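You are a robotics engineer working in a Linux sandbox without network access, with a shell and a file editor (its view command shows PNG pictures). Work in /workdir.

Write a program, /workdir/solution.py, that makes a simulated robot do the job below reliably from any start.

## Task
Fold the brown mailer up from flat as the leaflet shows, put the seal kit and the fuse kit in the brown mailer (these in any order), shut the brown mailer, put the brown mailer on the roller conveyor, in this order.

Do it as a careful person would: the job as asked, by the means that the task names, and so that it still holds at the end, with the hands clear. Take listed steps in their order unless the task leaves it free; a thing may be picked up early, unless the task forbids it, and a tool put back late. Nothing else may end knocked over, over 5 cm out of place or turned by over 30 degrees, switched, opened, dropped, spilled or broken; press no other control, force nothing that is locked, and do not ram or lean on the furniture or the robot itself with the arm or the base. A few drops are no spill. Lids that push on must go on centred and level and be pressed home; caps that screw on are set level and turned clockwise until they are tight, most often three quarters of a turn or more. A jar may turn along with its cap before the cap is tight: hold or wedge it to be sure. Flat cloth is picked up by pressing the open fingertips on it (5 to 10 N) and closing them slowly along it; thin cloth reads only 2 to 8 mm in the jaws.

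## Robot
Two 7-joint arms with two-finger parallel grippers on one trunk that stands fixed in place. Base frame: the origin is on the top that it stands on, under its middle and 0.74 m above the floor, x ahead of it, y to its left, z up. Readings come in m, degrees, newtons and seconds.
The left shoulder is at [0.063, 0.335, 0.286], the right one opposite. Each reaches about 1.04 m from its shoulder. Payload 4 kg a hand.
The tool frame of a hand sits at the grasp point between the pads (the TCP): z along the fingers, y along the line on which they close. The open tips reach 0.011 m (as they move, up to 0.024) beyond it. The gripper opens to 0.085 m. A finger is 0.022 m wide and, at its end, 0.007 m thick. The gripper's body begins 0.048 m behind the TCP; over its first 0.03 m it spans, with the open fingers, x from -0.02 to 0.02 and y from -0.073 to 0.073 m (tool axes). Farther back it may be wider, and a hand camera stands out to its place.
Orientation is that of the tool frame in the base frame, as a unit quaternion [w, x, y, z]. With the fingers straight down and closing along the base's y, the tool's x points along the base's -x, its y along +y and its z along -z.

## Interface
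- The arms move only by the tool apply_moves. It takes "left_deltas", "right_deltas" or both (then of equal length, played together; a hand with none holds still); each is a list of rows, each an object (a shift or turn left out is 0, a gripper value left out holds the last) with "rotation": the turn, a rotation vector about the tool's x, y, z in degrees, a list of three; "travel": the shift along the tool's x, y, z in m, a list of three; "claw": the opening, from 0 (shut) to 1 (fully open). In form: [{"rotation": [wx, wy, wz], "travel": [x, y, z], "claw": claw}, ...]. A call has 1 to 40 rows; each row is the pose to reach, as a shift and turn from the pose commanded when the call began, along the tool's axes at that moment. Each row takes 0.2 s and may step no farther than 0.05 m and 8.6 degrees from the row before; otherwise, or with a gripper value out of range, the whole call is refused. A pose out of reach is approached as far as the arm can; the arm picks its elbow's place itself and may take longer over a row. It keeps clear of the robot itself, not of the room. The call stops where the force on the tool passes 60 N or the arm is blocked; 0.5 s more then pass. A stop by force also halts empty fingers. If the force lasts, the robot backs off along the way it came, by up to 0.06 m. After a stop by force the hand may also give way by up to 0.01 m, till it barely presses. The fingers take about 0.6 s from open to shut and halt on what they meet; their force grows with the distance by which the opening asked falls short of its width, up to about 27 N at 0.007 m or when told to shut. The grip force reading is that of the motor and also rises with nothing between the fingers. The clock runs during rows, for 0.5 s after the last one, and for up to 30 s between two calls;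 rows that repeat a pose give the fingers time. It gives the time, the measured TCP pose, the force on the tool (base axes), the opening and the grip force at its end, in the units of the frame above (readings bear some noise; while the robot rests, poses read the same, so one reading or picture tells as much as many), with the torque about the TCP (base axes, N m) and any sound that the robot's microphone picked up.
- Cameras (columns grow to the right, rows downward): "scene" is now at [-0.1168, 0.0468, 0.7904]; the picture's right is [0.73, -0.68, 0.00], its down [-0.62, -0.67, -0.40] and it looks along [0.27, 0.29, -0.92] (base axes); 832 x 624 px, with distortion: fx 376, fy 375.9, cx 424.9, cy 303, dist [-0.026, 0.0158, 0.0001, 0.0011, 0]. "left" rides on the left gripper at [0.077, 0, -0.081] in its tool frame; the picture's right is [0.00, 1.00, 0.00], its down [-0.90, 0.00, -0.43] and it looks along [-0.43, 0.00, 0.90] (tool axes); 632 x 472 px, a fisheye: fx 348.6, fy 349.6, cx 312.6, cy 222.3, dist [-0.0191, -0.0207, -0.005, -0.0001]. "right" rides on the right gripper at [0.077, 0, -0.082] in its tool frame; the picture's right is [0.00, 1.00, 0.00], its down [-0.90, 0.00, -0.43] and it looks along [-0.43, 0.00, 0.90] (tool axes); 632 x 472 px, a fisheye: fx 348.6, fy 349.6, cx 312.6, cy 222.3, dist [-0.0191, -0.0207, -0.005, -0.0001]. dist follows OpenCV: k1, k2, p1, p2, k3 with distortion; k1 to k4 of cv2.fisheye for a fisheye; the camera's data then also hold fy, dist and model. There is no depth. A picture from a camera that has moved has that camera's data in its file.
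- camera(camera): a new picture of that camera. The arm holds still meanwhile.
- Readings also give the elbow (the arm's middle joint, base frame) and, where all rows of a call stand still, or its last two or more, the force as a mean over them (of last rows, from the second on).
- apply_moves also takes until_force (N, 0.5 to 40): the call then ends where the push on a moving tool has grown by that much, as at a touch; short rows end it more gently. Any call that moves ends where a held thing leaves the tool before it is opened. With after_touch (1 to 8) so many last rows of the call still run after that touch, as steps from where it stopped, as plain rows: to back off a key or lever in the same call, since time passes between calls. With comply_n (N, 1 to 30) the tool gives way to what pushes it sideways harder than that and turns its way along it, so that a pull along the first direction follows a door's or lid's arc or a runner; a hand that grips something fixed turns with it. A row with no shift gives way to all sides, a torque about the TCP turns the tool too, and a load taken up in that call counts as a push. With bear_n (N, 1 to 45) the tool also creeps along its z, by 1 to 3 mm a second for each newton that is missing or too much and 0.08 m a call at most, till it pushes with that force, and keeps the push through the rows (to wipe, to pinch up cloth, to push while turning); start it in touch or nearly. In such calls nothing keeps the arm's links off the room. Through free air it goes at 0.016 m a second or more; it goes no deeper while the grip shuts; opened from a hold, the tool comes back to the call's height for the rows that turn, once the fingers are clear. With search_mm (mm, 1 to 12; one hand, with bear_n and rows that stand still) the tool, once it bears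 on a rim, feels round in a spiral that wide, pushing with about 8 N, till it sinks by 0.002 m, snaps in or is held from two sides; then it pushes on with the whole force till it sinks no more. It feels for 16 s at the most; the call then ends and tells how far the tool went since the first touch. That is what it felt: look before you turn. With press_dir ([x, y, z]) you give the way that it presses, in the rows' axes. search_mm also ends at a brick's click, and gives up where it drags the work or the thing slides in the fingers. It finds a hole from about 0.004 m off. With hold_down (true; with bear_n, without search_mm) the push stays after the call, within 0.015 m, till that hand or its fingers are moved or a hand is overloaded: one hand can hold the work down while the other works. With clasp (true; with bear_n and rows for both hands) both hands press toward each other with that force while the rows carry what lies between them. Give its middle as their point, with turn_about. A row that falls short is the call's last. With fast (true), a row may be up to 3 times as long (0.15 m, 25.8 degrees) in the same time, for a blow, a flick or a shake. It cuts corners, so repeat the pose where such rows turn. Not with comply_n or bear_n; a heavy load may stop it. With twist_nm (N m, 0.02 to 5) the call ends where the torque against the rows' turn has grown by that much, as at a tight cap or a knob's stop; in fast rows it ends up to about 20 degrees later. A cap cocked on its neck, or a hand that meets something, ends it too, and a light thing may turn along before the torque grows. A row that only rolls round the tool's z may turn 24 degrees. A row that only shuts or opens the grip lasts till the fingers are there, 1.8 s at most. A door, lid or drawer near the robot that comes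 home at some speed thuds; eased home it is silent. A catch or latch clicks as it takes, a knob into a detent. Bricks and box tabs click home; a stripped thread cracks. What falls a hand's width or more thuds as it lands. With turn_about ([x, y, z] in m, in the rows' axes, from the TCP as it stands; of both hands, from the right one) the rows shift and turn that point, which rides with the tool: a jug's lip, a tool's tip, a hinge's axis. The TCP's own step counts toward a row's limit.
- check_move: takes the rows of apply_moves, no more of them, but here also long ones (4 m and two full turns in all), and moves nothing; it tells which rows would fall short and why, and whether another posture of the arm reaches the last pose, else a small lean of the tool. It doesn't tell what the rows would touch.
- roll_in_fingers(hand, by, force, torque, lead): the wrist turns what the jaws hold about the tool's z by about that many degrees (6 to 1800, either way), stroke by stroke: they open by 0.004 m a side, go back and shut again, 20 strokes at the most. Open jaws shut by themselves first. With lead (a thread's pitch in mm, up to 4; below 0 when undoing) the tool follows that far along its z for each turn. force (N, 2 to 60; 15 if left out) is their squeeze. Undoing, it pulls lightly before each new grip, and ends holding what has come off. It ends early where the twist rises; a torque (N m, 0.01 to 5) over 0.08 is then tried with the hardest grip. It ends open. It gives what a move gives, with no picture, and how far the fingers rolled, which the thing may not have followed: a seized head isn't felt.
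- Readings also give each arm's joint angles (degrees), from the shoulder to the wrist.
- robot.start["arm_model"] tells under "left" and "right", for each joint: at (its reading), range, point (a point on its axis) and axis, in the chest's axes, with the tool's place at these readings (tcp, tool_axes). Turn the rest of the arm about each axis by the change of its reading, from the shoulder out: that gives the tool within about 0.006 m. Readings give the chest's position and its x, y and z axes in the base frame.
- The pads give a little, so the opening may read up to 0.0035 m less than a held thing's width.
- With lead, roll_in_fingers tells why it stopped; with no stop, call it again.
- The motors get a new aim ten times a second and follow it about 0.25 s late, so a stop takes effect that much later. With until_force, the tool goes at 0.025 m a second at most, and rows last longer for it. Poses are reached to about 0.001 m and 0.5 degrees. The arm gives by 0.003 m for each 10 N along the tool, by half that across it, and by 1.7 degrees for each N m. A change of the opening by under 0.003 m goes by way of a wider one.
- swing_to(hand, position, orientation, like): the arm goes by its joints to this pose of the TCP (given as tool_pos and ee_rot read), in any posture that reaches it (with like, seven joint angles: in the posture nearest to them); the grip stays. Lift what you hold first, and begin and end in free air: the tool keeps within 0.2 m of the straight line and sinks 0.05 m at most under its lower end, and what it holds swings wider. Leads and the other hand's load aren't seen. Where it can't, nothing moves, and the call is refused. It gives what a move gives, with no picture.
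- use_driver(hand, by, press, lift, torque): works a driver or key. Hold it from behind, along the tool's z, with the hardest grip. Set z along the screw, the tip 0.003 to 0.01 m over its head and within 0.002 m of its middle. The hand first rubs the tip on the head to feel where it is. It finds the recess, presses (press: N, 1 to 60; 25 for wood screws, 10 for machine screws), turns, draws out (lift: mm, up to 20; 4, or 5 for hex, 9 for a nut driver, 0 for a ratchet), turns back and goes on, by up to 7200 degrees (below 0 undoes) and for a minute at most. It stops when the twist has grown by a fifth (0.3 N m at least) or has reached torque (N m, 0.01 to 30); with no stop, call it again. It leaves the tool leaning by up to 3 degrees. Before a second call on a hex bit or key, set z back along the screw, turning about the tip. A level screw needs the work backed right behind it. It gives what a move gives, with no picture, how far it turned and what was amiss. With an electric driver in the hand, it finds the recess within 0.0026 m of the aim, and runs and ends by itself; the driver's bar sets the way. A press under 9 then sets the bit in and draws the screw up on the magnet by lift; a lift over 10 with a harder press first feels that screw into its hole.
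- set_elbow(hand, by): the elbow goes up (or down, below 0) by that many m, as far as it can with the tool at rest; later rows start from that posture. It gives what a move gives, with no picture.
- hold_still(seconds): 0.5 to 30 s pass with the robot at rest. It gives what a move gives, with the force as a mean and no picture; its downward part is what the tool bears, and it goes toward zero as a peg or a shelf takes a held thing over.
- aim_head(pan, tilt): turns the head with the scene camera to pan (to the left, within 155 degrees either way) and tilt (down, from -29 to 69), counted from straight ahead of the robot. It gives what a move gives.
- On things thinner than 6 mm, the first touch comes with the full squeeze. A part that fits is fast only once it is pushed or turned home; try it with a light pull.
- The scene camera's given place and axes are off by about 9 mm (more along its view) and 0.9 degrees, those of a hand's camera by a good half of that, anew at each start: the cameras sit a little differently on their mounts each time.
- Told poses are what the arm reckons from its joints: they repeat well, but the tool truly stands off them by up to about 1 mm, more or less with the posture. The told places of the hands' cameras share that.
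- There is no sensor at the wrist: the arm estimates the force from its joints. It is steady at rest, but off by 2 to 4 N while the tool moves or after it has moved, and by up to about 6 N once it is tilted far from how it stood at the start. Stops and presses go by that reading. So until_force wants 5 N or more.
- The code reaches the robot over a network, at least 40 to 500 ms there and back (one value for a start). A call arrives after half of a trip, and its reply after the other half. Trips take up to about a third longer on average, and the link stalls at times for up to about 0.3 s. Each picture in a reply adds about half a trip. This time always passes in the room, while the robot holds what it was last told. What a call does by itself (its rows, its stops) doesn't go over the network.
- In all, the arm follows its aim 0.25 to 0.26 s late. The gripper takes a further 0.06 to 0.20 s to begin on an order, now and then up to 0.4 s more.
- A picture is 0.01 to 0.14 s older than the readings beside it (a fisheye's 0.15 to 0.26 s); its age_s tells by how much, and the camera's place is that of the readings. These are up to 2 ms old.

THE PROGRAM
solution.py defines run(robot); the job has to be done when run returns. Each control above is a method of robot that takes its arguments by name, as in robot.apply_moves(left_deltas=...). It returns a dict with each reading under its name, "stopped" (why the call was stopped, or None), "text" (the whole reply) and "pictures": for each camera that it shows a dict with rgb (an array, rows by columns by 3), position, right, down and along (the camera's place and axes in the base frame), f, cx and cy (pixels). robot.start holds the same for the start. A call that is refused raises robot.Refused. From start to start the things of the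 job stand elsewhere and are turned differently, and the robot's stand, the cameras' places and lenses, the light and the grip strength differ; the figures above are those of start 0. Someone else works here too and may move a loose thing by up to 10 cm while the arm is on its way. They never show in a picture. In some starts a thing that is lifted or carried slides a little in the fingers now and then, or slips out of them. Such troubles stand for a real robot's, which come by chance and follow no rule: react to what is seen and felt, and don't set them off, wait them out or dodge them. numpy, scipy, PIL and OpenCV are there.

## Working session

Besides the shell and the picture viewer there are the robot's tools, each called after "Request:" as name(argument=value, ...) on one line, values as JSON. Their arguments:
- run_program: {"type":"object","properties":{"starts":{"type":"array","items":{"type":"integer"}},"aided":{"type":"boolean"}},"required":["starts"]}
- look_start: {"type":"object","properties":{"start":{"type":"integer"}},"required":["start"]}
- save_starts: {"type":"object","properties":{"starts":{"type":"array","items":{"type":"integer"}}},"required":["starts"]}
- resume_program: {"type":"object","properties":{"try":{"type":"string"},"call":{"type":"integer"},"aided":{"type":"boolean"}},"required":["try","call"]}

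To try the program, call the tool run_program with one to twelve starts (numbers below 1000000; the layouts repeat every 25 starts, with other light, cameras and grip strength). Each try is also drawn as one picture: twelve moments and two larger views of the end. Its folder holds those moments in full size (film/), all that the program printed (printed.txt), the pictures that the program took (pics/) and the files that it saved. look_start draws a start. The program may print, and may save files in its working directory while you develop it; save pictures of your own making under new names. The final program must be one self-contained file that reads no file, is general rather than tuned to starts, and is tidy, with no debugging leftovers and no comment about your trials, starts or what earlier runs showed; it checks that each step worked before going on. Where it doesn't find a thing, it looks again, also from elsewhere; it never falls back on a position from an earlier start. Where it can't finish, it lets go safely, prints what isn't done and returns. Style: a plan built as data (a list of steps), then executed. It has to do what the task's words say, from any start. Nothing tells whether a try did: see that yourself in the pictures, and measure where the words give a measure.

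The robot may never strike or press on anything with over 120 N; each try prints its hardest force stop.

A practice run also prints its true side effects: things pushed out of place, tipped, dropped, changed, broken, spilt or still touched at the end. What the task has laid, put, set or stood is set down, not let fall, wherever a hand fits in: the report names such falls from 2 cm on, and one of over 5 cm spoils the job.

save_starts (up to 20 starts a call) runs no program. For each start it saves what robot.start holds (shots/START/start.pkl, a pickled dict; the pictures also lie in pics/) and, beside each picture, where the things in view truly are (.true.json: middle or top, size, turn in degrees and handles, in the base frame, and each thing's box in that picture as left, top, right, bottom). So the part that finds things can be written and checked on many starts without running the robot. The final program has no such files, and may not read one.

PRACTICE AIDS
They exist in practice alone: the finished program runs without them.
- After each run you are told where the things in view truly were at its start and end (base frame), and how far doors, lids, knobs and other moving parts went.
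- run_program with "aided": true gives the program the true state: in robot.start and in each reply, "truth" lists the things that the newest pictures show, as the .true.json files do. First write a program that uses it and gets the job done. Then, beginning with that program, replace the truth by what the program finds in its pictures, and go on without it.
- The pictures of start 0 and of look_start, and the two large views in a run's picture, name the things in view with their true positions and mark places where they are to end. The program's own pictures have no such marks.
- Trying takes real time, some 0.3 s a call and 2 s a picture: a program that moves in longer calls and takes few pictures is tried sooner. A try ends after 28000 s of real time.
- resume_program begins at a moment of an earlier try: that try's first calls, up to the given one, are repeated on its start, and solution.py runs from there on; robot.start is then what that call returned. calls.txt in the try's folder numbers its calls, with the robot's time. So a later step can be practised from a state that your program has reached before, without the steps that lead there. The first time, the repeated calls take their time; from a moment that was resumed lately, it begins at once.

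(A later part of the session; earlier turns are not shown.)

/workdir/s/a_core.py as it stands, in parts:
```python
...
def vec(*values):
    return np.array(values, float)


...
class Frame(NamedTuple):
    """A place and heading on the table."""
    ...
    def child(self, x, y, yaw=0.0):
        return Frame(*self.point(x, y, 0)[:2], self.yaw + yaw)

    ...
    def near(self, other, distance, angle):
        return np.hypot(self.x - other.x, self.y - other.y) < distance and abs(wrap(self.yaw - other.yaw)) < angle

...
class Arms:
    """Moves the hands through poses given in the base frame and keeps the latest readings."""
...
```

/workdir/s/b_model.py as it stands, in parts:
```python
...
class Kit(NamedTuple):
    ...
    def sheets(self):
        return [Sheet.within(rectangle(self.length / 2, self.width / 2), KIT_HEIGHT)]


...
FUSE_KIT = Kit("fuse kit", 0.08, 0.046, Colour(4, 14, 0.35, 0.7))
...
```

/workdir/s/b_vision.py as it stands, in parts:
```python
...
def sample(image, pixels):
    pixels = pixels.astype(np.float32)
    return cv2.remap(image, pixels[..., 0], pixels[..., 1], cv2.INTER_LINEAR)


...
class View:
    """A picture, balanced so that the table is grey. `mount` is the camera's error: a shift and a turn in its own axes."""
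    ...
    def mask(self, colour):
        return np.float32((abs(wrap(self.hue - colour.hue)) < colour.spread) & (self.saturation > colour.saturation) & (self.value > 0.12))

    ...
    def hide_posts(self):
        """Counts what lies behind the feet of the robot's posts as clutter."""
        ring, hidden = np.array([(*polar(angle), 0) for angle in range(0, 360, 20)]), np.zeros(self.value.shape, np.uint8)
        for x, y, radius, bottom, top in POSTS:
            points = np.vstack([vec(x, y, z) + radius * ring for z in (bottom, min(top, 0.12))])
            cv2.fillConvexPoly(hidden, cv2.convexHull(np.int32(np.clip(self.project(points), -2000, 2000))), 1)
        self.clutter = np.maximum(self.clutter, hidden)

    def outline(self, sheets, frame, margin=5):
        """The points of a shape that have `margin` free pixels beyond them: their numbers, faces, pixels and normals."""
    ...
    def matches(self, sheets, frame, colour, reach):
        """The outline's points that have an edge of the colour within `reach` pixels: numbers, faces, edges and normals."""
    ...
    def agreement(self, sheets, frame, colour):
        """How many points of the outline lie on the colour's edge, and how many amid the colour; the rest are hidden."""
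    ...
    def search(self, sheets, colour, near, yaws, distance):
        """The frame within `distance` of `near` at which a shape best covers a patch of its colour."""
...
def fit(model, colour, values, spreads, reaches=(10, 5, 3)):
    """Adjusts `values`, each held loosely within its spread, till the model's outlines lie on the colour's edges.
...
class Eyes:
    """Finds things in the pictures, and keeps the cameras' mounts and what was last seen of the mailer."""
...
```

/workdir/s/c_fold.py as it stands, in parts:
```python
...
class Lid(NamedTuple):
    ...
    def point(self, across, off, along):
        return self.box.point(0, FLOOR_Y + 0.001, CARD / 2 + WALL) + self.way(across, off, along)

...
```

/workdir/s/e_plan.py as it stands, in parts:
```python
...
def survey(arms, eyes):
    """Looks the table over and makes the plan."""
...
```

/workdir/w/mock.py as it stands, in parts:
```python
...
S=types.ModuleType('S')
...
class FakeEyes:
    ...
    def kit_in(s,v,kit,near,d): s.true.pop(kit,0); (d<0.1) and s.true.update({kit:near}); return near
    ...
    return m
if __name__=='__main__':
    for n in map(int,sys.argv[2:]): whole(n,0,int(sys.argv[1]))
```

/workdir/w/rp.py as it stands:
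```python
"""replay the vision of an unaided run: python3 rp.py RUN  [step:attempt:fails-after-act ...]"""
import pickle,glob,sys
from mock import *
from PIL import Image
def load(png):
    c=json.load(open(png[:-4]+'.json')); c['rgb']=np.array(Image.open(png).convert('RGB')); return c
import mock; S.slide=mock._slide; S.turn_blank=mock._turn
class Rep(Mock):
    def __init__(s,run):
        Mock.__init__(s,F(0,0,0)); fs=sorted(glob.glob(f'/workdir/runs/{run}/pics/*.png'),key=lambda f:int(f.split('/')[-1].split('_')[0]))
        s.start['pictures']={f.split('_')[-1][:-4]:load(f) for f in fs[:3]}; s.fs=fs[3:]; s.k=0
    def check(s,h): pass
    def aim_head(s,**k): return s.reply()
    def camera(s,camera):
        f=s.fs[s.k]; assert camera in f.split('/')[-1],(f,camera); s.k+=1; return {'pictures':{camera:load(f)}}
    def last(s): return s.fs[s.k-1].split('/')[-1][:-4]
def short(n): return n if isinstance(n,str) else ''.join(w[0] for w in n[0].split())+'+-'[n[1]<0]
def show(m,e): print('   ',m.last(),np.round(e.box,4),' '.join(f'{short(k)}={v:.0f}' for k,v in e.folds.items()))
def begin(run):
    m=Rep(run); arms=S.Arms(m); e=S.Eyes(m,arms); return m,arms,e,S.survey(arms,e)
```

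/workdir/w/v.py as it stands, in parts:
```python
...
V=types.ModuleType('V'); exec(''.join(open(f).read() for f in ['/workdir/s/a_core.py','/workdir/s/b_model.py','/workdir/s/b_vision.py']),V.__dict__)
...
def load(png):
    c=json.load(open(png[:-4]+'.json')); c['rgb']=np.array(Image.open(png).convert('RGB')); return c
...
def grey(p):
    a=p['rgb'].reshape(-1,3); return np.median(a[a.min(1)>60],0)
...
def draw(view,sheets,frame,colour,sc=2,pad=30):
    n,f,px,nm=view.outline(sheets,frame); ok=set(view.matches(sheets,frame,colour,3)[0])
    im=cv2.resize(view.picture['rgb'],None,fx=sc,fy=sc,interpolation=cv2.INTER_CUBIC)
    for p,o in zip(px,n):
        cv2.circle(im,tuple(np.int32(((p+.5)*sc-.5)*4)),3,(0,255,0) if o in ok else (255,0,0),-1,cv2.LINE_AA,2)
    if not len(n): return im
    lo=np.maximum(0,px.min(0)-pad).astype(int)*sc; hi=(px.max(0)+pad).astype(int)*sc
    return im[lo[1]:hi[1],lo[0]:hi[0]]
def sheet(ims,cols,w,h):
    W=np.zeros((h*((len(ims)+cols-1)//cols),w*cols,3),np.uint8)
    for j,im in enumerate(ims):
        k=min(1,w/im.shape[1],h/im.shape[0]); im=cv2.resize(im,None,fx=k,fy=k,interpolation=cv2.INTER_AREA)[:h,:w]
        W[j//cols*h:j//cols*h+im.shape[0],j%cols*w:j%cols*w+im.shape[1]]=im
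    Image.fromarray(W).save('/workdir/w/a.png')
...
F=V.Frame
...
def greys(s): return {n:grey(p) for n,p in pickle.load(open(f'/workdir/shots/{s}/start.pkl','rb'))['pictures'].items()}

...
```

```bash
cd /workdir/w; cat > d111.py <<'EOF'
from v import *
ims=[load(f'/workdir/runs/049_start111/pics/{n}.png')['rgb'] for n in ('050_scene','071_right','092_right','132_right')]
sheet(ims,2,700,520)
EOF
python3 d111.py; cat ../s/b_model.py | head -150
```

```text
# ---------------------------------------------------------------- the shapes of the things

CARD = 0.003
FLOOR_X, FLOOR_Y = 0.088, 0.054
WALL, LID, TUCK = 0.0585, 0.1048, 0.052
SIDE_WALL, RIM, INNER_WALL = 0.059, 0.0067, 0.0558
EAR_X, WING_X = 0.085, 0.0765
DOUBLE_WALL = 0.0097


def rectangle(x, y):
    return [(x, y), (-x, y), (-x, -y), (x, -y)]


class Sheet(NamedTuple):
    """Points round the middle plane of a flat piece, the way out of it at each, and half its thickness as a vector."""
    points: np.ndarray
    outward: np.ndarray
    half: np.ndarray

    @staticmethod
    def within(corners, thickness):
        corners = np.array([(x, y, thickness / 2) for x, y in corners])
        points, outward = [], []
        for a, b in zip(corners, np.roll(corners, -1, axis=0)):
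            count, out = int(np.linalg.norm(b - a) / 0.006) + 1, unit(np.cross(b - a, UP))
            points += [a + (b - a) * (k + 0.5) / count for k in range(count)]
            outward += [out * np.sign(out @ (a - corners.mean(axis=0)))] * count
        return Sheet(np.array(points), np.array(outward), np.tile(UP * thickness / 2, (len(points), 1)))

    def moved(self, spin, shift):
        return Sheet(self.points @ spin.T + shift, self.outward @ spin.T, self.half @ spin.T)


def placed(sheets, frame):
    """All the sheets as one, set down at a frame."""
    return Sheet(*map(np.vstack, zip(*sheets))).moved(frame.axes, frame.point(0, 0, 0))


def blank_panels():
    """For each panel of the flat blank: the one it hangs on, a point of its crease, the way from there, and its sheet."""
    def panel(parent, crease, way, corners):
        return parent, vec(*crease, CARD / 2), way, Sheet.within(corners, CARD)

    def across(*half):
        return [*half, *((-x, y) for x, y in half[::-1])]

    lid_y, tuck_y, rim_x = FLOOR_Y + WALL, FLOOR_Y + WALL + LID, FLOOR_X + SIDE_WALL
    ear = ((EAR_X, 0.0565), (0.134, 0.0565), (0.134, 0.092), (0.1245, 0.101), (0.106, 0.1092), (EAR_X, 0.1098))
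    wing = ((WING_X, 0.115), (0.09, 0.118), (0.105, 0.13), (0.118, 0.145), (0.1263, 0.161), (0.1263, 0.191), (WING_X, 0.2116))
    panels = {
        "floor": panel(None, (0, 0), Y, rectangle(FLOOR_X, FLOOR_Y)),
        "front": panel("floor", (0, -FLOOR_Y), -Y, across((EAR_X, -FLOOR_Y), (EAR_X, -lid_y))),
        "back": panel("floor", (0, FLOOR_Y), Y, across((EAR_X, FLOOR_Y), (EAR_X, lid_y))),
        "lid": panel("back", (0, lid_y), Y, across((WING_X, lid_y), (WING_X, tuck_y))),
        "tuck": panel("lid", (0, tuck_y), Y, across((0.0718, tuck_y), (0.0718, 0.25), (0.0664, 0.263), (0.052, tuck_y + TUCK)))}
    for side in (1, -1):
        panels["wing", side] = panel("lid", (side * WING_X, 0), side * X, [(side * x, y) for x, y in wing])
        for wall, name in ((-1, "front"), (1, "back")):
            panels[name + " ear", side] = panel(name, (side * EAR_X, 0), side * X, [(side * x, wall * y) for x, y in ear])
        for name, parent, near, length, half in (("outer", "floor", FLOOR_X, SIDE_WALL, 0.055), ("rim", ("outer", side), rim_x, RIM, 0.051),
                                                 ("inner", ("rim", side), rim_x + RIM, INNER_WALL + 0.0005, 0.0497)):
            corners = [(side * x, y) for x, y in ((near, -half), (near + length, -half), (near + length, half), (near, half))]
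            panels[name, side] = panel(parent, (side * near, 0), side * X, corners)
    return panels


PANELS = blank_panels()


def mailer_sheets(folds):
    """The mailer's panels in its own frame, with each crease folded by its angle in `folds`."""
    moves = {None: (np.eye(3), np.zeros(3))}
    for name, (parent, crease, way, _) in PANELS.items():
        (spin, shift), fold = moves[parent], turn(np.cross(way, UP), folds.get(name, 0))
        moves[name] = spin @ fold, shift + spin @ (crease - fold @ crease)
    return [sheet.moved(*moves[name]) for name, (*_, sheet) in PANELS.items()]


class Colour(NamedTuple):
    """A range of hues, the least saturation, and the least brightness of a face that is turned up."""
    hue: float
    spread: float
    saturation: float
    brightness: float


class Kit(NamedTuple):
    name: str
    length: float
    width: float
    colour: Colour

    def sheets(self):
        return [Sheet.within(rectangle(self.length / 2, self.width / 2), KIT_HEIGHT)]


BROWN = Colour(36, 17, 0.17, 0)
KIT_HEIGHT = 0.017
FUSE_KIT = Kit("fuse kit", 0.08, 0.046, Colour(4, 14, 0.35, 0.7))
SEAL_KIT = Kit("seal kit", 0.095, 0.052, Colour(215, 22, 0.33, 0.7))
```

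View /workdir/w/a.png

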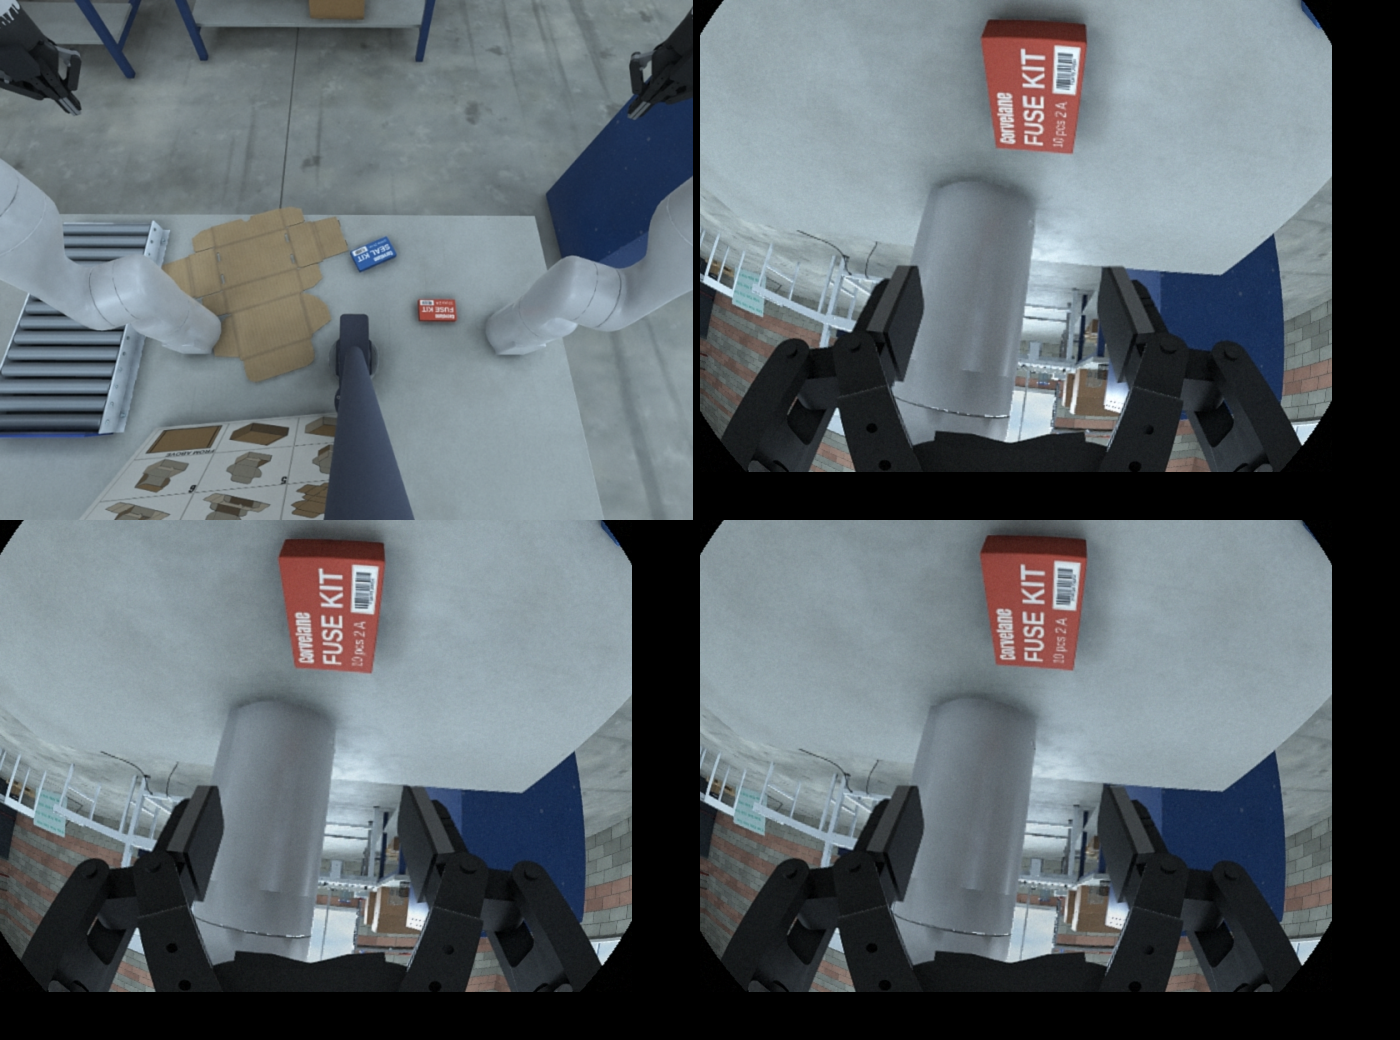

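```bash
cd /workdir/w; cat > d111.py <<'EOF'
from v import *
R='/workdir/runs/049_start111/pics/'
g=grey(load(R+'000_right.png'))
ims=[]
for n in ('071_right',):
    v=V.View('right',load(R+n+'.png'),g,Z)
    print(v.eye, v.picture['along'], V.POSTS)
    m=v.mask(V.FUSE_KIT.colour); b=m*(v.value>0.7)
    print(V.Eyes.kit_in(v,V.FUSE_KIT,F(0.107,-0.181,89),0.13))
    ims+=[v.picture['rgb']]+[np.uint8(np.dstack([x]*3)*255) for x in (m,b,v.clutter)]
sheet(ims,2,640,480)
EOF
python3 d111.py; cat ../s/a_core.py
```

```text
[ 0.12 -0.06  0.14] [-0.1203, -0.8882, -0.4435] [(0, 0, 0.046, 0, 0.09), (-0.005, 0, 0.028, 0, 0.9), (0.04, 0, 0.028, 0.08, 0.1), (-0.07, 0, 0.032, 0, 0.03), (0.06, 0.33, 0.047, 0, 0.3), (0.06, -0.33, 0.047, 0, 0.3)]
Frame(x=np.float64(0.10525335686011189), y=np.float64(-0.17928972783898733), yaw=np.float64(88.84243736695467))
"""Folds a mailer up from its flat blank, packs two kits in it, shuts it and sets it on the conveyor.

Lengths are in metres and angles in degrees. The mailer's frame has its origin under the middle of the
floor panel, x along its length and y toward the lid; `side` (+1 or -1) names the end at +x or -x.
"""
import itertools
from typing import Callable, NamedTuple

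import cv2
import numpy as np
from scipy.optimize import least_squares
from scipy.spatial.transform import Rotation


class Trouble(Exception):
    """A step did not have its effect."""


def expect(condition, complaint):
    if not condition:
        raise Trouble(complaint)


# ---------------------------------------------------------------- geometry

X, Y, UP = np.eye(3)


def vec(*values):
    return np.array(values, float)


def unit(v):
    return np.asarray(v, float) / np.linalg.norm(v)


def turn(axis, angle):
    return Rotation.from_rotvec(unit(axis) * np.radians(angle)).as_matrix()


def turn_between(a, b):
    """The rotation vector that takes the axes a to the axes b, in the axes a."""
    return np.degrees(Rotation.from_matrix(a.T @ b).as_rotvec())


def polar(angle, radius=1.0):
    return radius * vec(np.cos(np.radians(angle)), np.sin(np.radians(angle)))


def wrap(angle):
    return (angle + 180) % 360 - 180


def axes(fingers, camera):
    """Tool axes from the way the fingers point and the side that the camera is on."""
    z = unit(fingers)
    x = unit(camera - z * (camera @ z))
    return np.column_stack([x, np.cross(z, x), z])


class Frame(NamedTuple):
    """A place and heading on the table."""
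    x: float
    y: float
    yaw: float

    @property
    def axes(self):
        return turn(UP, self.yaw)

    def point(self, *local):
        return vec(self.x, self.y, 0) + self.axes @ vec(*local)

    def way(self, *local):
        return self.axes @ vec(*local)

    def child(self, x, y, yaw=0.0):
        return Frame(*self.point(x, y, 0)[:2], self.yaw + yaw)

    def toward(self, other, part):
        return Frame(*(vec(*self) + part * vec(other.x - self.x, other.y - self.y, wrap(other.yaw - self.yaw))))

    def near(self, other, distance, angle):
        return np.hypot(self.x - other.x, self.y - other.y) < distance and abs(wrap(self.yaw - other.yaw)) < angle

    def down(self, camera, lean_x=0.0, lean_y=0.0):
        """Tool axes with the fingers down, the camera toward `camera` and the wrist leaning toward x and y."""
        lean = Rotation.from_rotvec(np.radians([-lean_y, lean_x, 0])).as_matrix()
        return self.axes @ lean @ axes(-UP, camera)


# ---------------------------------------------------------------- the hands and arms

HANDS = ("left", "right")
OTHER = {"left": "right", "right": "left"}
SIGN = {"left": 1, "right": -1}
OPENING = 0.085
FINGER_HALF_WIDTH = 0.011
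FINGER_THICKNESS = 0.007
UPPER_ARM, FOREARM, WRIST_TO_TCP = 0.4208, 0.3143, 0.3095
JOINT_LIMITS = vec(175, 126, 175, 145, 175, 117, 175)
SWING_HEIGHT = 0.30


class Pose(NamedTuple):
    p: np.ndarray
    axes: np.ndarray
    claw: float

    def shifted(self, shift):
        return self._replace(p=self.p + shift)

    def backed(self, distance):
        return self.shifted(-distance * self.axes[:, 2])

    def opened(self, claw):
        return self._replace(claw=claw)

    @property
    def tip(self):
        return self.p + self.axes[:, 2] * finger_reach(self.claw)


def finger_reach(claw):
    """How far the fingertips stand beyond the TCP at this opening."""
    return np.sqrt(0.0575 ** 2 - (0.0426 * claw - 0.0056) ** 2) - 0.033


def tip_at(point, tool, claw, x=0.0, y=0.0):
    """The pose that brings the spot (x, y) of the plane through the fingertips to `point`."""
    return Pose(point - tool @ vec(x, y, finger_reach(claw)), tool, claw)


def shoulder(hand):
    return vec(0.06, 0.33 * SIGN[hand], 0.2857)


def posture(hand, pose):
    """Joint angles, elbow and wrist for a pose, with the elbow up; None where it is out of reach."""
    start, wrist, s = shoulder(hand), pose.p - pose.axes[:, 2] * WRIST_TO_TCP, SIGN[hand]
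    span = np.linalg.norm(wrist - start)
    if not UPPER_ARM - FOREARM < span < UPPER_ARM + FOREARM:
        return None
    line = (wrist - start) / span
    along = (UPPER_ARM ** 2 - FOREARM ** 2 + span ** 2) / (2 * span)
    elbow = start + line * along + unit(UP - line * line[2]) * np.sqrt(UPPER_ARM ** 2 - along ** 2)
    link, angles = np.eye(3), []
    for limb in (elbow - start, wrist - elbow, pose.axes[:, 2]):
        x, y, z = link.T @ unit(limb)
        ahead = 1 if angles or x * line[0] + y * line[1] >= 0 else -1
        angles += np.degrees([np.arctan2(ahead * y, ahead * x), ahead * np.arccos(np.clip(z, -1, 1))]).tolist()
        link = link @ turn(UP, angles[-2]) @ turn(Y, angles[-1])
    x, y, _ = link.T @ -pose.axes[:, 0]
    return vec(*angles, np.degrees(np.arctan2(y, x))) * vec(-s, 1, s, 1, s, 1, s), elbow, wrist


def arm_balls(hand, pose, elbow, wrist):
    """Balls (x, y, z, radius) that cover a hand and its arm."""
    jaw, knuckle = OPENING / 2 * pose.claw, 0.042 + 0.013 * pose.claw
    local = [(0, s * y, z, r) for s in (1, -1)
             for y, z, r in ((jaw + 0.004, 0.01, 0.012), (jaw + 0.015, -0.015, 0.016), (knuckle, -0.055, 0.021))]
    local += [(0, 0, -z, 0.043) for z in (0.09, 0.14, 0.2, 0.26)]
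    local += [(0.083, 0, -0.093, 0.024), (-0.038, 0, -0.095, 0.02), (0.058, 0.018, -0.147, 0.034), (0.058, -0.018, -0.147, 0.034)]
    local = np.array(local)
    links = np.vstack([np.linspace(wrist, elbow, 6), np.linspace(elbow, shoulder(hand), 7)[1:5]])
    return np.vstack([np.column_stack([pose.p + local[:, :3] @ pose.axes.T, local[:, 3]]),
                      np.column_stack([links, np.full(len(links), 0.047)])])


# Upright posts of the robot: x, y, radius, bottom, top.
POSTS = [(0, 0, 0.046, 0, 0.09), (-0.005, 0, 0.028, 0, 0.9), (0.04, 0, 0.028, 0.08, 0.1), (-0.07, 0, 0.032, 0, 0.03),
         (0.06, 0.33, 0.047, 0, 0.3), (0.06, -0.33, 0.047, 0, 0.3)]


def leeway(hand, pose):
    """The least room that a pose leaves to the robot's posts, to the table, and to the joints' ends (2 mm a degree)."""
    found = posture(hand, pose)
    if found is None:
        return -1.0
    angles, elbow, wrist = found
    x, y, z, radius = arm_balls(hand, pose, elbow, wrist).T
    rooms = [0.002 * np.min(JOINT_LIMITS - abs(angles)), 0.002 * (angles[3] - 15), np.min((z - radius)[6:])]
    for px, py, thick, bottom, top in POSTS:
        beside = np.hypot(x - px, y - py) - thick
        beyond = np.maximum(0, np.maximum(z - top, bottom - z))
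        rooms.append(np.min(np.where(beyond > 0, np.hypot(np.maximum(beside, 0), beyond), beside) - radius))
    return min(rooms)


def path_leeway(hand, poses):
    """The least leeway along a path; none where a joint would have to wrap round."""
    least = min(leeway(hand, pose) for pose in poses)
    if least > -1 and np.abs(np.diff([posture(hand, pose)[0] for pose in poses], axis=0)).max() > 150:
        return -0.5
    return least


class Arms:
    """Moves the hands through poses given in the base frame and keeps the latest readings."""

    def __init__(self, robot):
        self.robot, self.reading, self.sounds, self.aim = robot, dict(robot.start), "", {}
        self.pressing, self.landing = None, None
        for hand in HANDS:
            self.aim[hand] = self.measured(hand, min(1.0, self.width(hand) / OPENING))

    def note(self, reply):
        self.reading.update(reply)
        self.sounds += str(reply.get("heard") or "")
        return reply.get("stopped")

    def measured(self, hand, claw=None):
        w, x, y, z = self.reading[hand + "_ee_rot"]
        return Pose(vec(*self.reading[hand + "_tool_pos"]), Rotation.from_quat([x, y, z, w]).as_matrix(),
                    self.aim[hand].claw if claw is None else claw)

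    def width(self, hand):
        return self.reading[hand + "_width"]

    def force(self, hand):
        return vec(*self.reading[hand + "_force"])

    def rows(self, hand, poses, step=0.03, twist=7.0):
        """The poses with as many between them as keep each row within `step` and `twist`."""
        rows, last = [], self.aim[hand]
        for pose in poses:
            spin = turn_between(last.axes, pose.axes)
            count = max(1, int(np.ceil(max(np.linalg.norm(pose.p - last.p) / step, np.linalg.norm(spin) / twist))))
            rows += [Pose(last.p + t * (pose.p - last.p), last.axes @ Rotation.from_rotvec(np.radians(t * spin)).as_matrix(),
                          last.claw + t * (pose.claw - last.claw)) for t in np.arange(1, count + 1) / count]
            last = pose
        return rows

    def deltas(self, hand, rows):
        start = self.aim[hand]
        return [{"travel": (start.axes.T @ (row.p - start.p)).tolist(), "rotation": turn_between(start.axes, row.axes).tolist(),
                 "claw": float(np.clip(row.claw, 0, 1))} for row in rows]

    def play(self, paths, **options):
        """Runs rows for one hand or both; returns why they were stopped, if they were."""
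        count = max(map(len, paths.values()))
        for first in range(0, count, 40):
            part = {hand: (rows + rows[-1:] * count)[first:min(count, first + 40)] for hand, rows in paths.items()}
            stopped = self.note(self.robot.apply_moves(**{hand + "_deltas": self.deltas(hand, rows) for hand, rows in part.items()}, **options))
            for hand, rows in part.items():
                fell_short = np.linalg.norm(self.measured(hand).p - rows[-1].p) > 0.03
                self.aim[hand] = self.measured(hand, rows[-1].claw) if stopped or fell_short or "bear_n" in options else rows[-1]
            if stopped:
                return stopped
        return None

    def move(self, hand, *poses, step=0.03, twist=7.0, pause=0):
        """Goes through the poses, and on from there where a flap that slid off the fingers ended the call."""
        poses += poses[-1:] * pause
        for _ in range(4):
            rows = self.rows(hand, poses, step, twist)
            stopped = self.play({hand: rows})
            if not stopped:
                break
            expect("left the tool" in stopped, f"the {hand} hand was stopped: {stopped}")
            poses = tuple(rows[int(np.argmin([np.linalg.norm(row.p - self.aim[hand].p) for row in rows])):])
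        expect(np.linalg.norm(self.aim[hand].p - poses[-1].p) < 0.005, f"the {hand} hand did not get where it was sent")

    def feel(self, hand, pose, force=6, step=0.002):
        """Moves slowly toward a pose; tells whether something was touched on the way."""
        return bool(self.play({hand: self.rows(hand, [pose], step)}, until_force=force))

    def bear(self, hand, force):
        """Presses down with a hand and leaves it pressing."""
        pose, self.pressing, self.landing = self.aim[hand], hand, self.measured(hand).tip
        self.play({hand: [pose] * 5}, bear_n=force, hold_down=True, press_dir=(pose.axes.T @ -UP).tolist())

    def crept(self, frame):
        """The frame of the work, which has crept along with the pressing hand since that landed on it."""
        return Frame(*(frame.point(0, 0, 0) + self.measured(self.pressing).tip - self.landing)[:2], frame.yaw)

    def settle(self, hand):
        """Takes the measured pose for the commanded one and returns to the aim, so that no drift is left."""
        goal = self.aim[hand]
        self.move(hand, goal, goal)
        self.aim[hand] = self.measured(hand)
        self.move(hand, goal, goal)

    def sound_table(self, hand, pose):
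        """Feels for the table below a pose; returns the height at which the fingertips just clear it."""
        level = pose.shifted(-pose.tip[2] * UP)
        self.move(hand, level.shifted(0.006 * UP))
        self.settle(hand)
        for _ in range(2):
            self.feel(hand, level.shifted(-0.003 * UP), 5)
            height = max(self.measured(hand).tip[2], -0.001) + 0.0005
            if height < 0.0017:
                break
        expect(height < 0.0027, "the fingers came down on the card, not beside it")
        return height

    def wait(self, seconds):
        self.note(self.robot.hold_still(seconds=seconds))

    @staticmethod
    def overhead(hand, pose):
        """A pose above the given one, high enough to swing from and within the arm's reach."""
        pose = pose.shifted(UP * max(0, SWING_HEIGHT - pose.tip[2]))
        while np.linalg.norm((pose.p - shoulder(OTHER[hand]))[:2]) < 0.22:
            pose = pose.shifted(0.01 * unit(vec(1, SIGN[hand], 0)))
        while np.linalg.norm(pose.backed(WRIST_TO_TCP).p - shoulder(hand)) > UPPER_ARM + FOREARM - 0.02:
            pose = pose.shifted(0.01 * unit((shoulder(hand) - pose.p) * vec(1, 1, 0)))
        while posture(hand, pose)[0][5] > JOINT_LIMITS[5] - 2:
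            pose = pose._replace(axes=turn(np.cross(UP, pose.p - shoulder(hand)), -4) @ pose.axes)
        return pose

    def travel(self, hand, goal):
        """Goes up, over by the joints, which puts the elbow up again, and down to the goal."""
        start, end = self.overhead(hand, self.aim[hand]), self.overhead(hand, goal)
        self.move(hand, start.opened(goal.claw) if self.aim[hand].tip[2] > 0.2 else start, step=0.045)
        x, y, z, w = Rotation.from_matrix(end.axes).as_quat()
        like = np.clip(posture(hand, end)[0], 2 - JOINT_LIMITS, JOINT_LIMITS - 2)
        try:
            stopped = self.note(self.robot.swing_to(hand=hand, position=end.p.tolist(), orientation=[w, x, y, z], like=like.tolist()))
            self.aim[hand] = self.measured(hand)
            expect(not stopped, f"the {hand} arm was stopped: {stopped}")
        except self.robot.Refused:
            expect(path_leeway(hand, [self.aim[hand]] + self.rows(hand, [end])) > 0, f"the {hand} arm found no way")
        self.move(hand, end, goal, step=0.045)

    def rest(self, hand, heading=25):
        """Takes a hand out of the way, with its arm turned by `heading` to its own side."""
        out = Frame(*shoulder(hand)[:2], heading * SIGN[hand])
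        goal = Pose(out.point(0.34, 0, 0.34), out.down(X), self.aim[hand].claw)
        if np.linalg.norm(self.aim[hand].p - goal.p) > 0.02:
            self.travel(hand, goal)

    def let_go(self):
        """Takes the pressing hand off the work."""
        hand, self.pressing = self.pressing, None
        pose = self.measured(hand).shifted(0.015 * UP)
        self.move(hand, pose, pose)
        self.aim[hand] = self.measured(hand)
        self.move(hand, pose.backed(0.11))

    def release(self, hand):
        """Breaks off whatever a hand is doing: sets down what it carries, opens it a little and draws it back."""
        pose = self.aim[hand] = self.measured(hand)
        if self.width(hand) > pose.claw * OPENING + 0.03:
            self.feel(hand, pose.shifted(-pose.tip[2] * UP), 5)
        if pose.tip[2] < 0.25:
            loose = self.aim[hand].opened(min(1.0, (self.width(hand) + 0.01) / OPENING))
            self.play({hand: self.rows(hand, [loose] * 4 + [loose.backed(0.08)], step=0.015)})

    def withdraw(self, broken_off=False):
        """Takes both hands out of the way, the one that presses last."""
        free = [hand for hand in HANDS if hand != self.pressing]
        for hand in free if broken_off else ():
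            self.release(hand)
        for hand in sorted(free, key=lambda hand: -self.aim[hand].p[2]):
            self.rest(hand)
        if holder := self.pressing:
            self.let_go()
            self.rest(holder)
```

View /workdir/w/a.png

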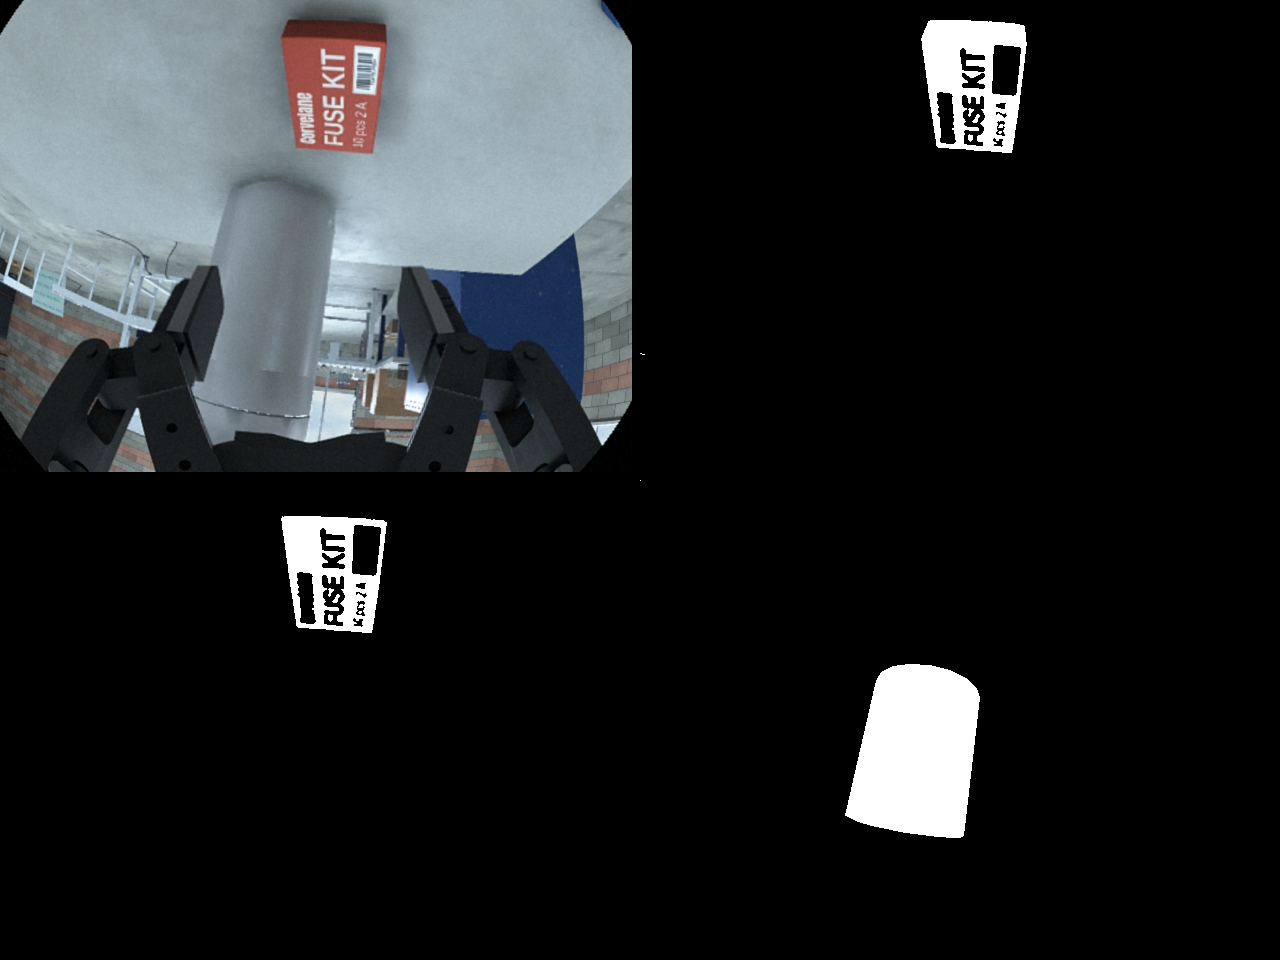

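```bash
cd /workdir/w; cat > d111.py <<'EOF'
from rp import *
import v as VV
m,arms,e,plan=begin('049_start111')
print(m.last(),e.kits,e.mounts)
import pickle; pickle.dump(dict(mounts=e.mounts,greys=e.greys),open('m111.pkl','wb'))
R='/workdir/runs/049_start111/pics/'
kit=S.FUSE_KIT; near=e.kits[kit]; ims=[]
for n in ('071_right','092_right'):
  for dy in (0,180):
    v=S.View('right',load(R+n+'.png'),e.greys['right'],e.mounts['right'])
    v.hide_posts(); sh=kit.sheets()
    rough=v.search(sh,kit.colour,near.child(0,0,dy),range(0,180,10),0.13)
    place=S.Frame(*S.fit(lambda x:[(v,sh,S.Frame(*x))],kit.colour,rough,S.vec(.02,.02,10),(12,5,3)))
    print(n,np.round(rough,3),np.round(place,3),v.agreement(sh,place,kit.colour),len(v.outline(sh,place)[0]),v.clutter.mean())
  ims+=[VV.draw(v,sh,place,kit.colour,3),np.uint8(np.dstack([v.clutter]*3)*255)]
VV.sheet(ims,2,640,560)
EOF
python3 d111.py
```

```text
056_left {Kit(name='fuse kit', length=0.08, width=0.046, colour=Colour(hue=4, spread=14, saturation=0.35, brightness=0.7)): Frame(x=np.float64(0.10795398892432237), y=np.float64(-0.17967275665271146), yaw=np.float64(88.29899334463661)), Kit(name='seal kit', length=0.095, width=0.052, colour=Colour(hue=215, spread=22, saturation=0.33, brightness=0.7)): Frame(x=np.float64(0.24075307425728676), y=np.float64(-0.043569453257448286), yaw=np.float64(114.18547259659519))} {'scene': array([-0.  ,  0.01,  0.01, -0.  ,  0.  , -0.  ]), 'left': array([ 0.  ,  0.01, -0.  , -0.  , -0.  ,  0.  ]), 'right': array([ 0.  ,  0.  , -0.  , -0.01,  0.  , -0.  ])}
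071_right [ 0.1  -0.19 90.  ] [ 0.11 -0.18 89.19] (np.int64(21), np.int64(0)) 44 0.061122213
071_right [ 0.1  -0.19 90.  ] [ 0.11 -0.18 89.19] (np.int64(21), np.int64(0)) 44 0.061122213
092_right [ 0.1  -0.19 90.  ] [ 0.11 -0.18 89.37] (np.int64(21), np.int64(0)) 44 0.06136022
092_right [ 0.1  -0.19 90.  ] [ 0.11 -0.18 89.37] (np.int64(21), np.int64(0)) 44 0.06136022
```

View /workdir/w/a.png

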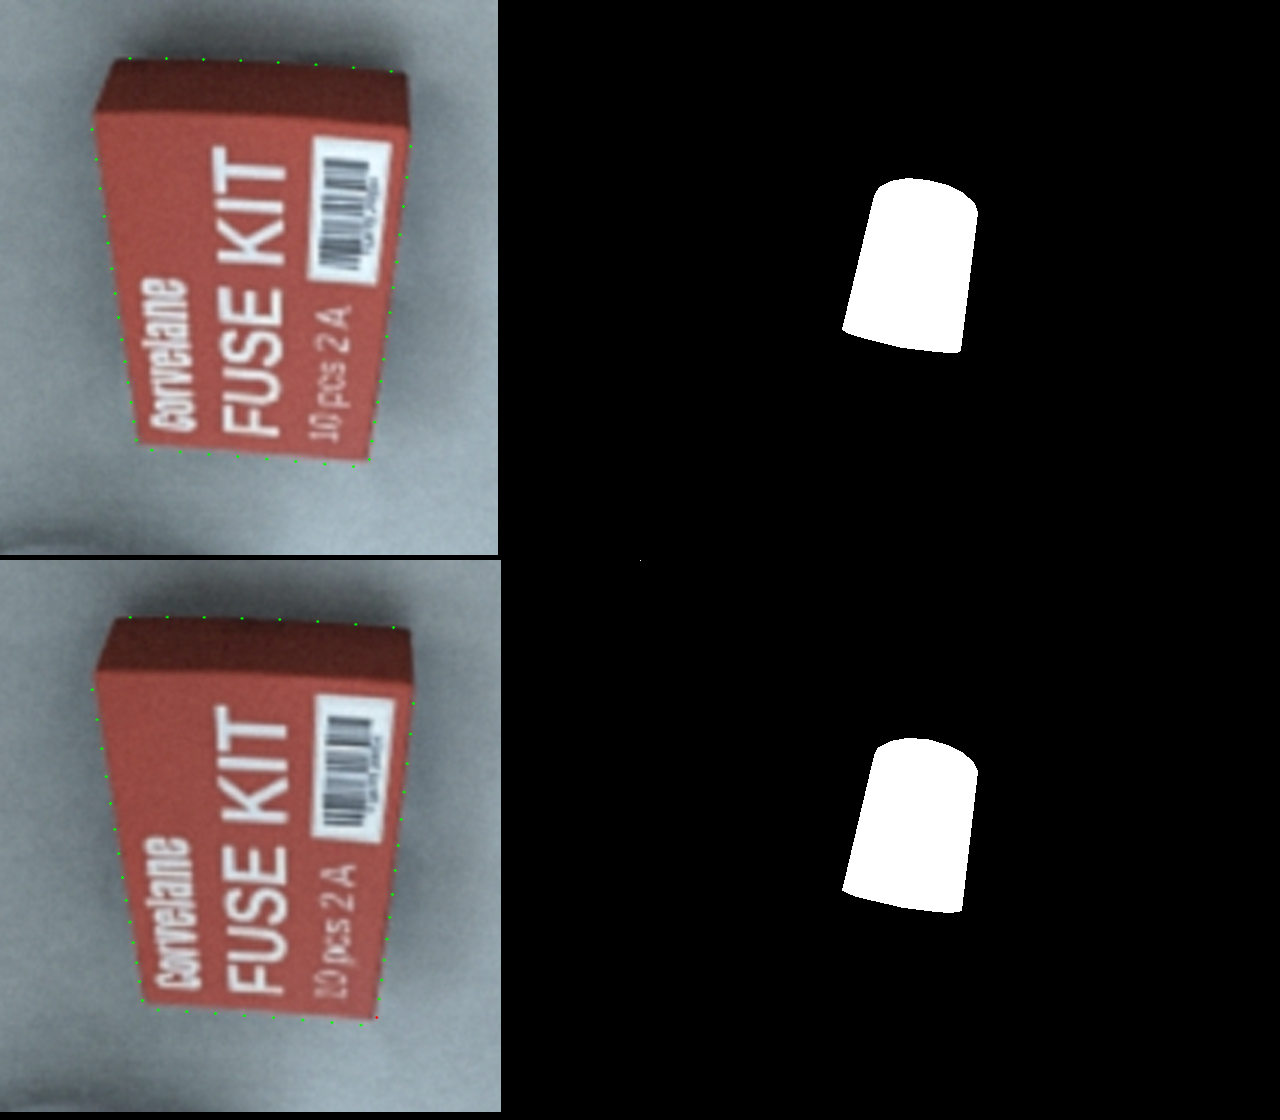

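```bash
cd /workdir/w; nproc; cat > kitstat.py <<'EOF'
import os; os.environ['OMP_NUM_THREADS']='1'
from rp import *
import sys,pickle,multiprocessing as mp
S.cv2.setNumThreads(1)
def stats(v,kit,near,dist):
    sh=kit.sheets(); v.hide_posts()
    rough=v.search(sh,kit.colour,near,range(0,180,10),dist)
    place=S.Frame(*S.fit(lambda x:[(v,sh,S.Frame(*x))],kit.colour,rough,S.vec(.02,.02,10),(12,5,3)))
    a,amid=v.agreement(sh,place,kit.colour); n=len(v.outline(sh,place)[0])
    slack=max(2.5,0.005*v.picture['f']/np.linalg.norm(v.eye-place.point(0,0,.03)))
    _,_,px,nm=v.outline(sh,place,2*slack); b=0
    if len(px):
        s=S.sample(v.mask(kit.colour),px[:,None]+nm[:,None]*S.vec(-slack,-slack/2,-slack/4,slack)[:,None])>0.5
        b=np.sum(s[:,:2].any(1)&~s[:,3])
    c=len(v.matches(sh,place,kit.colour,3)[0])
    return place,n,len(px),int(a),int(b),c,int(amid)
def one(run):
    try:
        m=Rep(run); arms=S.Arms(m); e=S.Eyes(m,arms); S.survey(arms,e)
    except Exception as x:
        return run,repr(x)
    out=[]
    for f in m.fs:
        cam=f.split('_')[-1][:-4]
        if cam=='scene' and f not in m.fs[8:11]: continue
        p=load(f)
        for kit in (S.FUSE_KIT,S.SEAL_KIT):
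            v=S.View(cam,p,e.greys[cam],e.mounts[cam])
            if cam=='scene': v.clutter=e.clutter; near,d=S.WORKPLACE,0.65
            else:
                ax=np.column_stack([p['right'],p['down'],p['along']]); z=ax@np.array([0,-.43,.9]); x=ax@np.array([0,-.9,-.43])
                tcp=np.array(p['position'])-0.077*x+0.081*z
                if tcp[2]>0.2: continue
                near,d=S.Frame(tcp[0],tcp[1],0),0.13
            out.append((f.split('/')[-1],kit.name,*stats(v,kit,near,d)))
    pickle.dump(dict(mounts=e.mounts,greys=e.greys,clutter=e.clutter),open(f'/tmp/eyes_{run}.pkl','wb'))
    return run,[(a,b,tuple(c),*r) for a,b,c,*r in out]
if __name__=='__main__':
    runs=[r.split('/')[-1] for r in sorted(glob.glob('/workdir/runs/049_*')+glob.glob('/workdir/runs/044_*'))]
    with mp.Pool(int(sys.argv[1])) as P: R=P.map(one,runs,1)
    pickle.dump(R,open('kitstat.pkl','wb'))
EOF
time timeout 570 python3 kitstat.py $(nproc) 2>&1 | tail -5
```

```text
2
real	7m16.153s
user	14m6.150s
sys	0m2.744s
```

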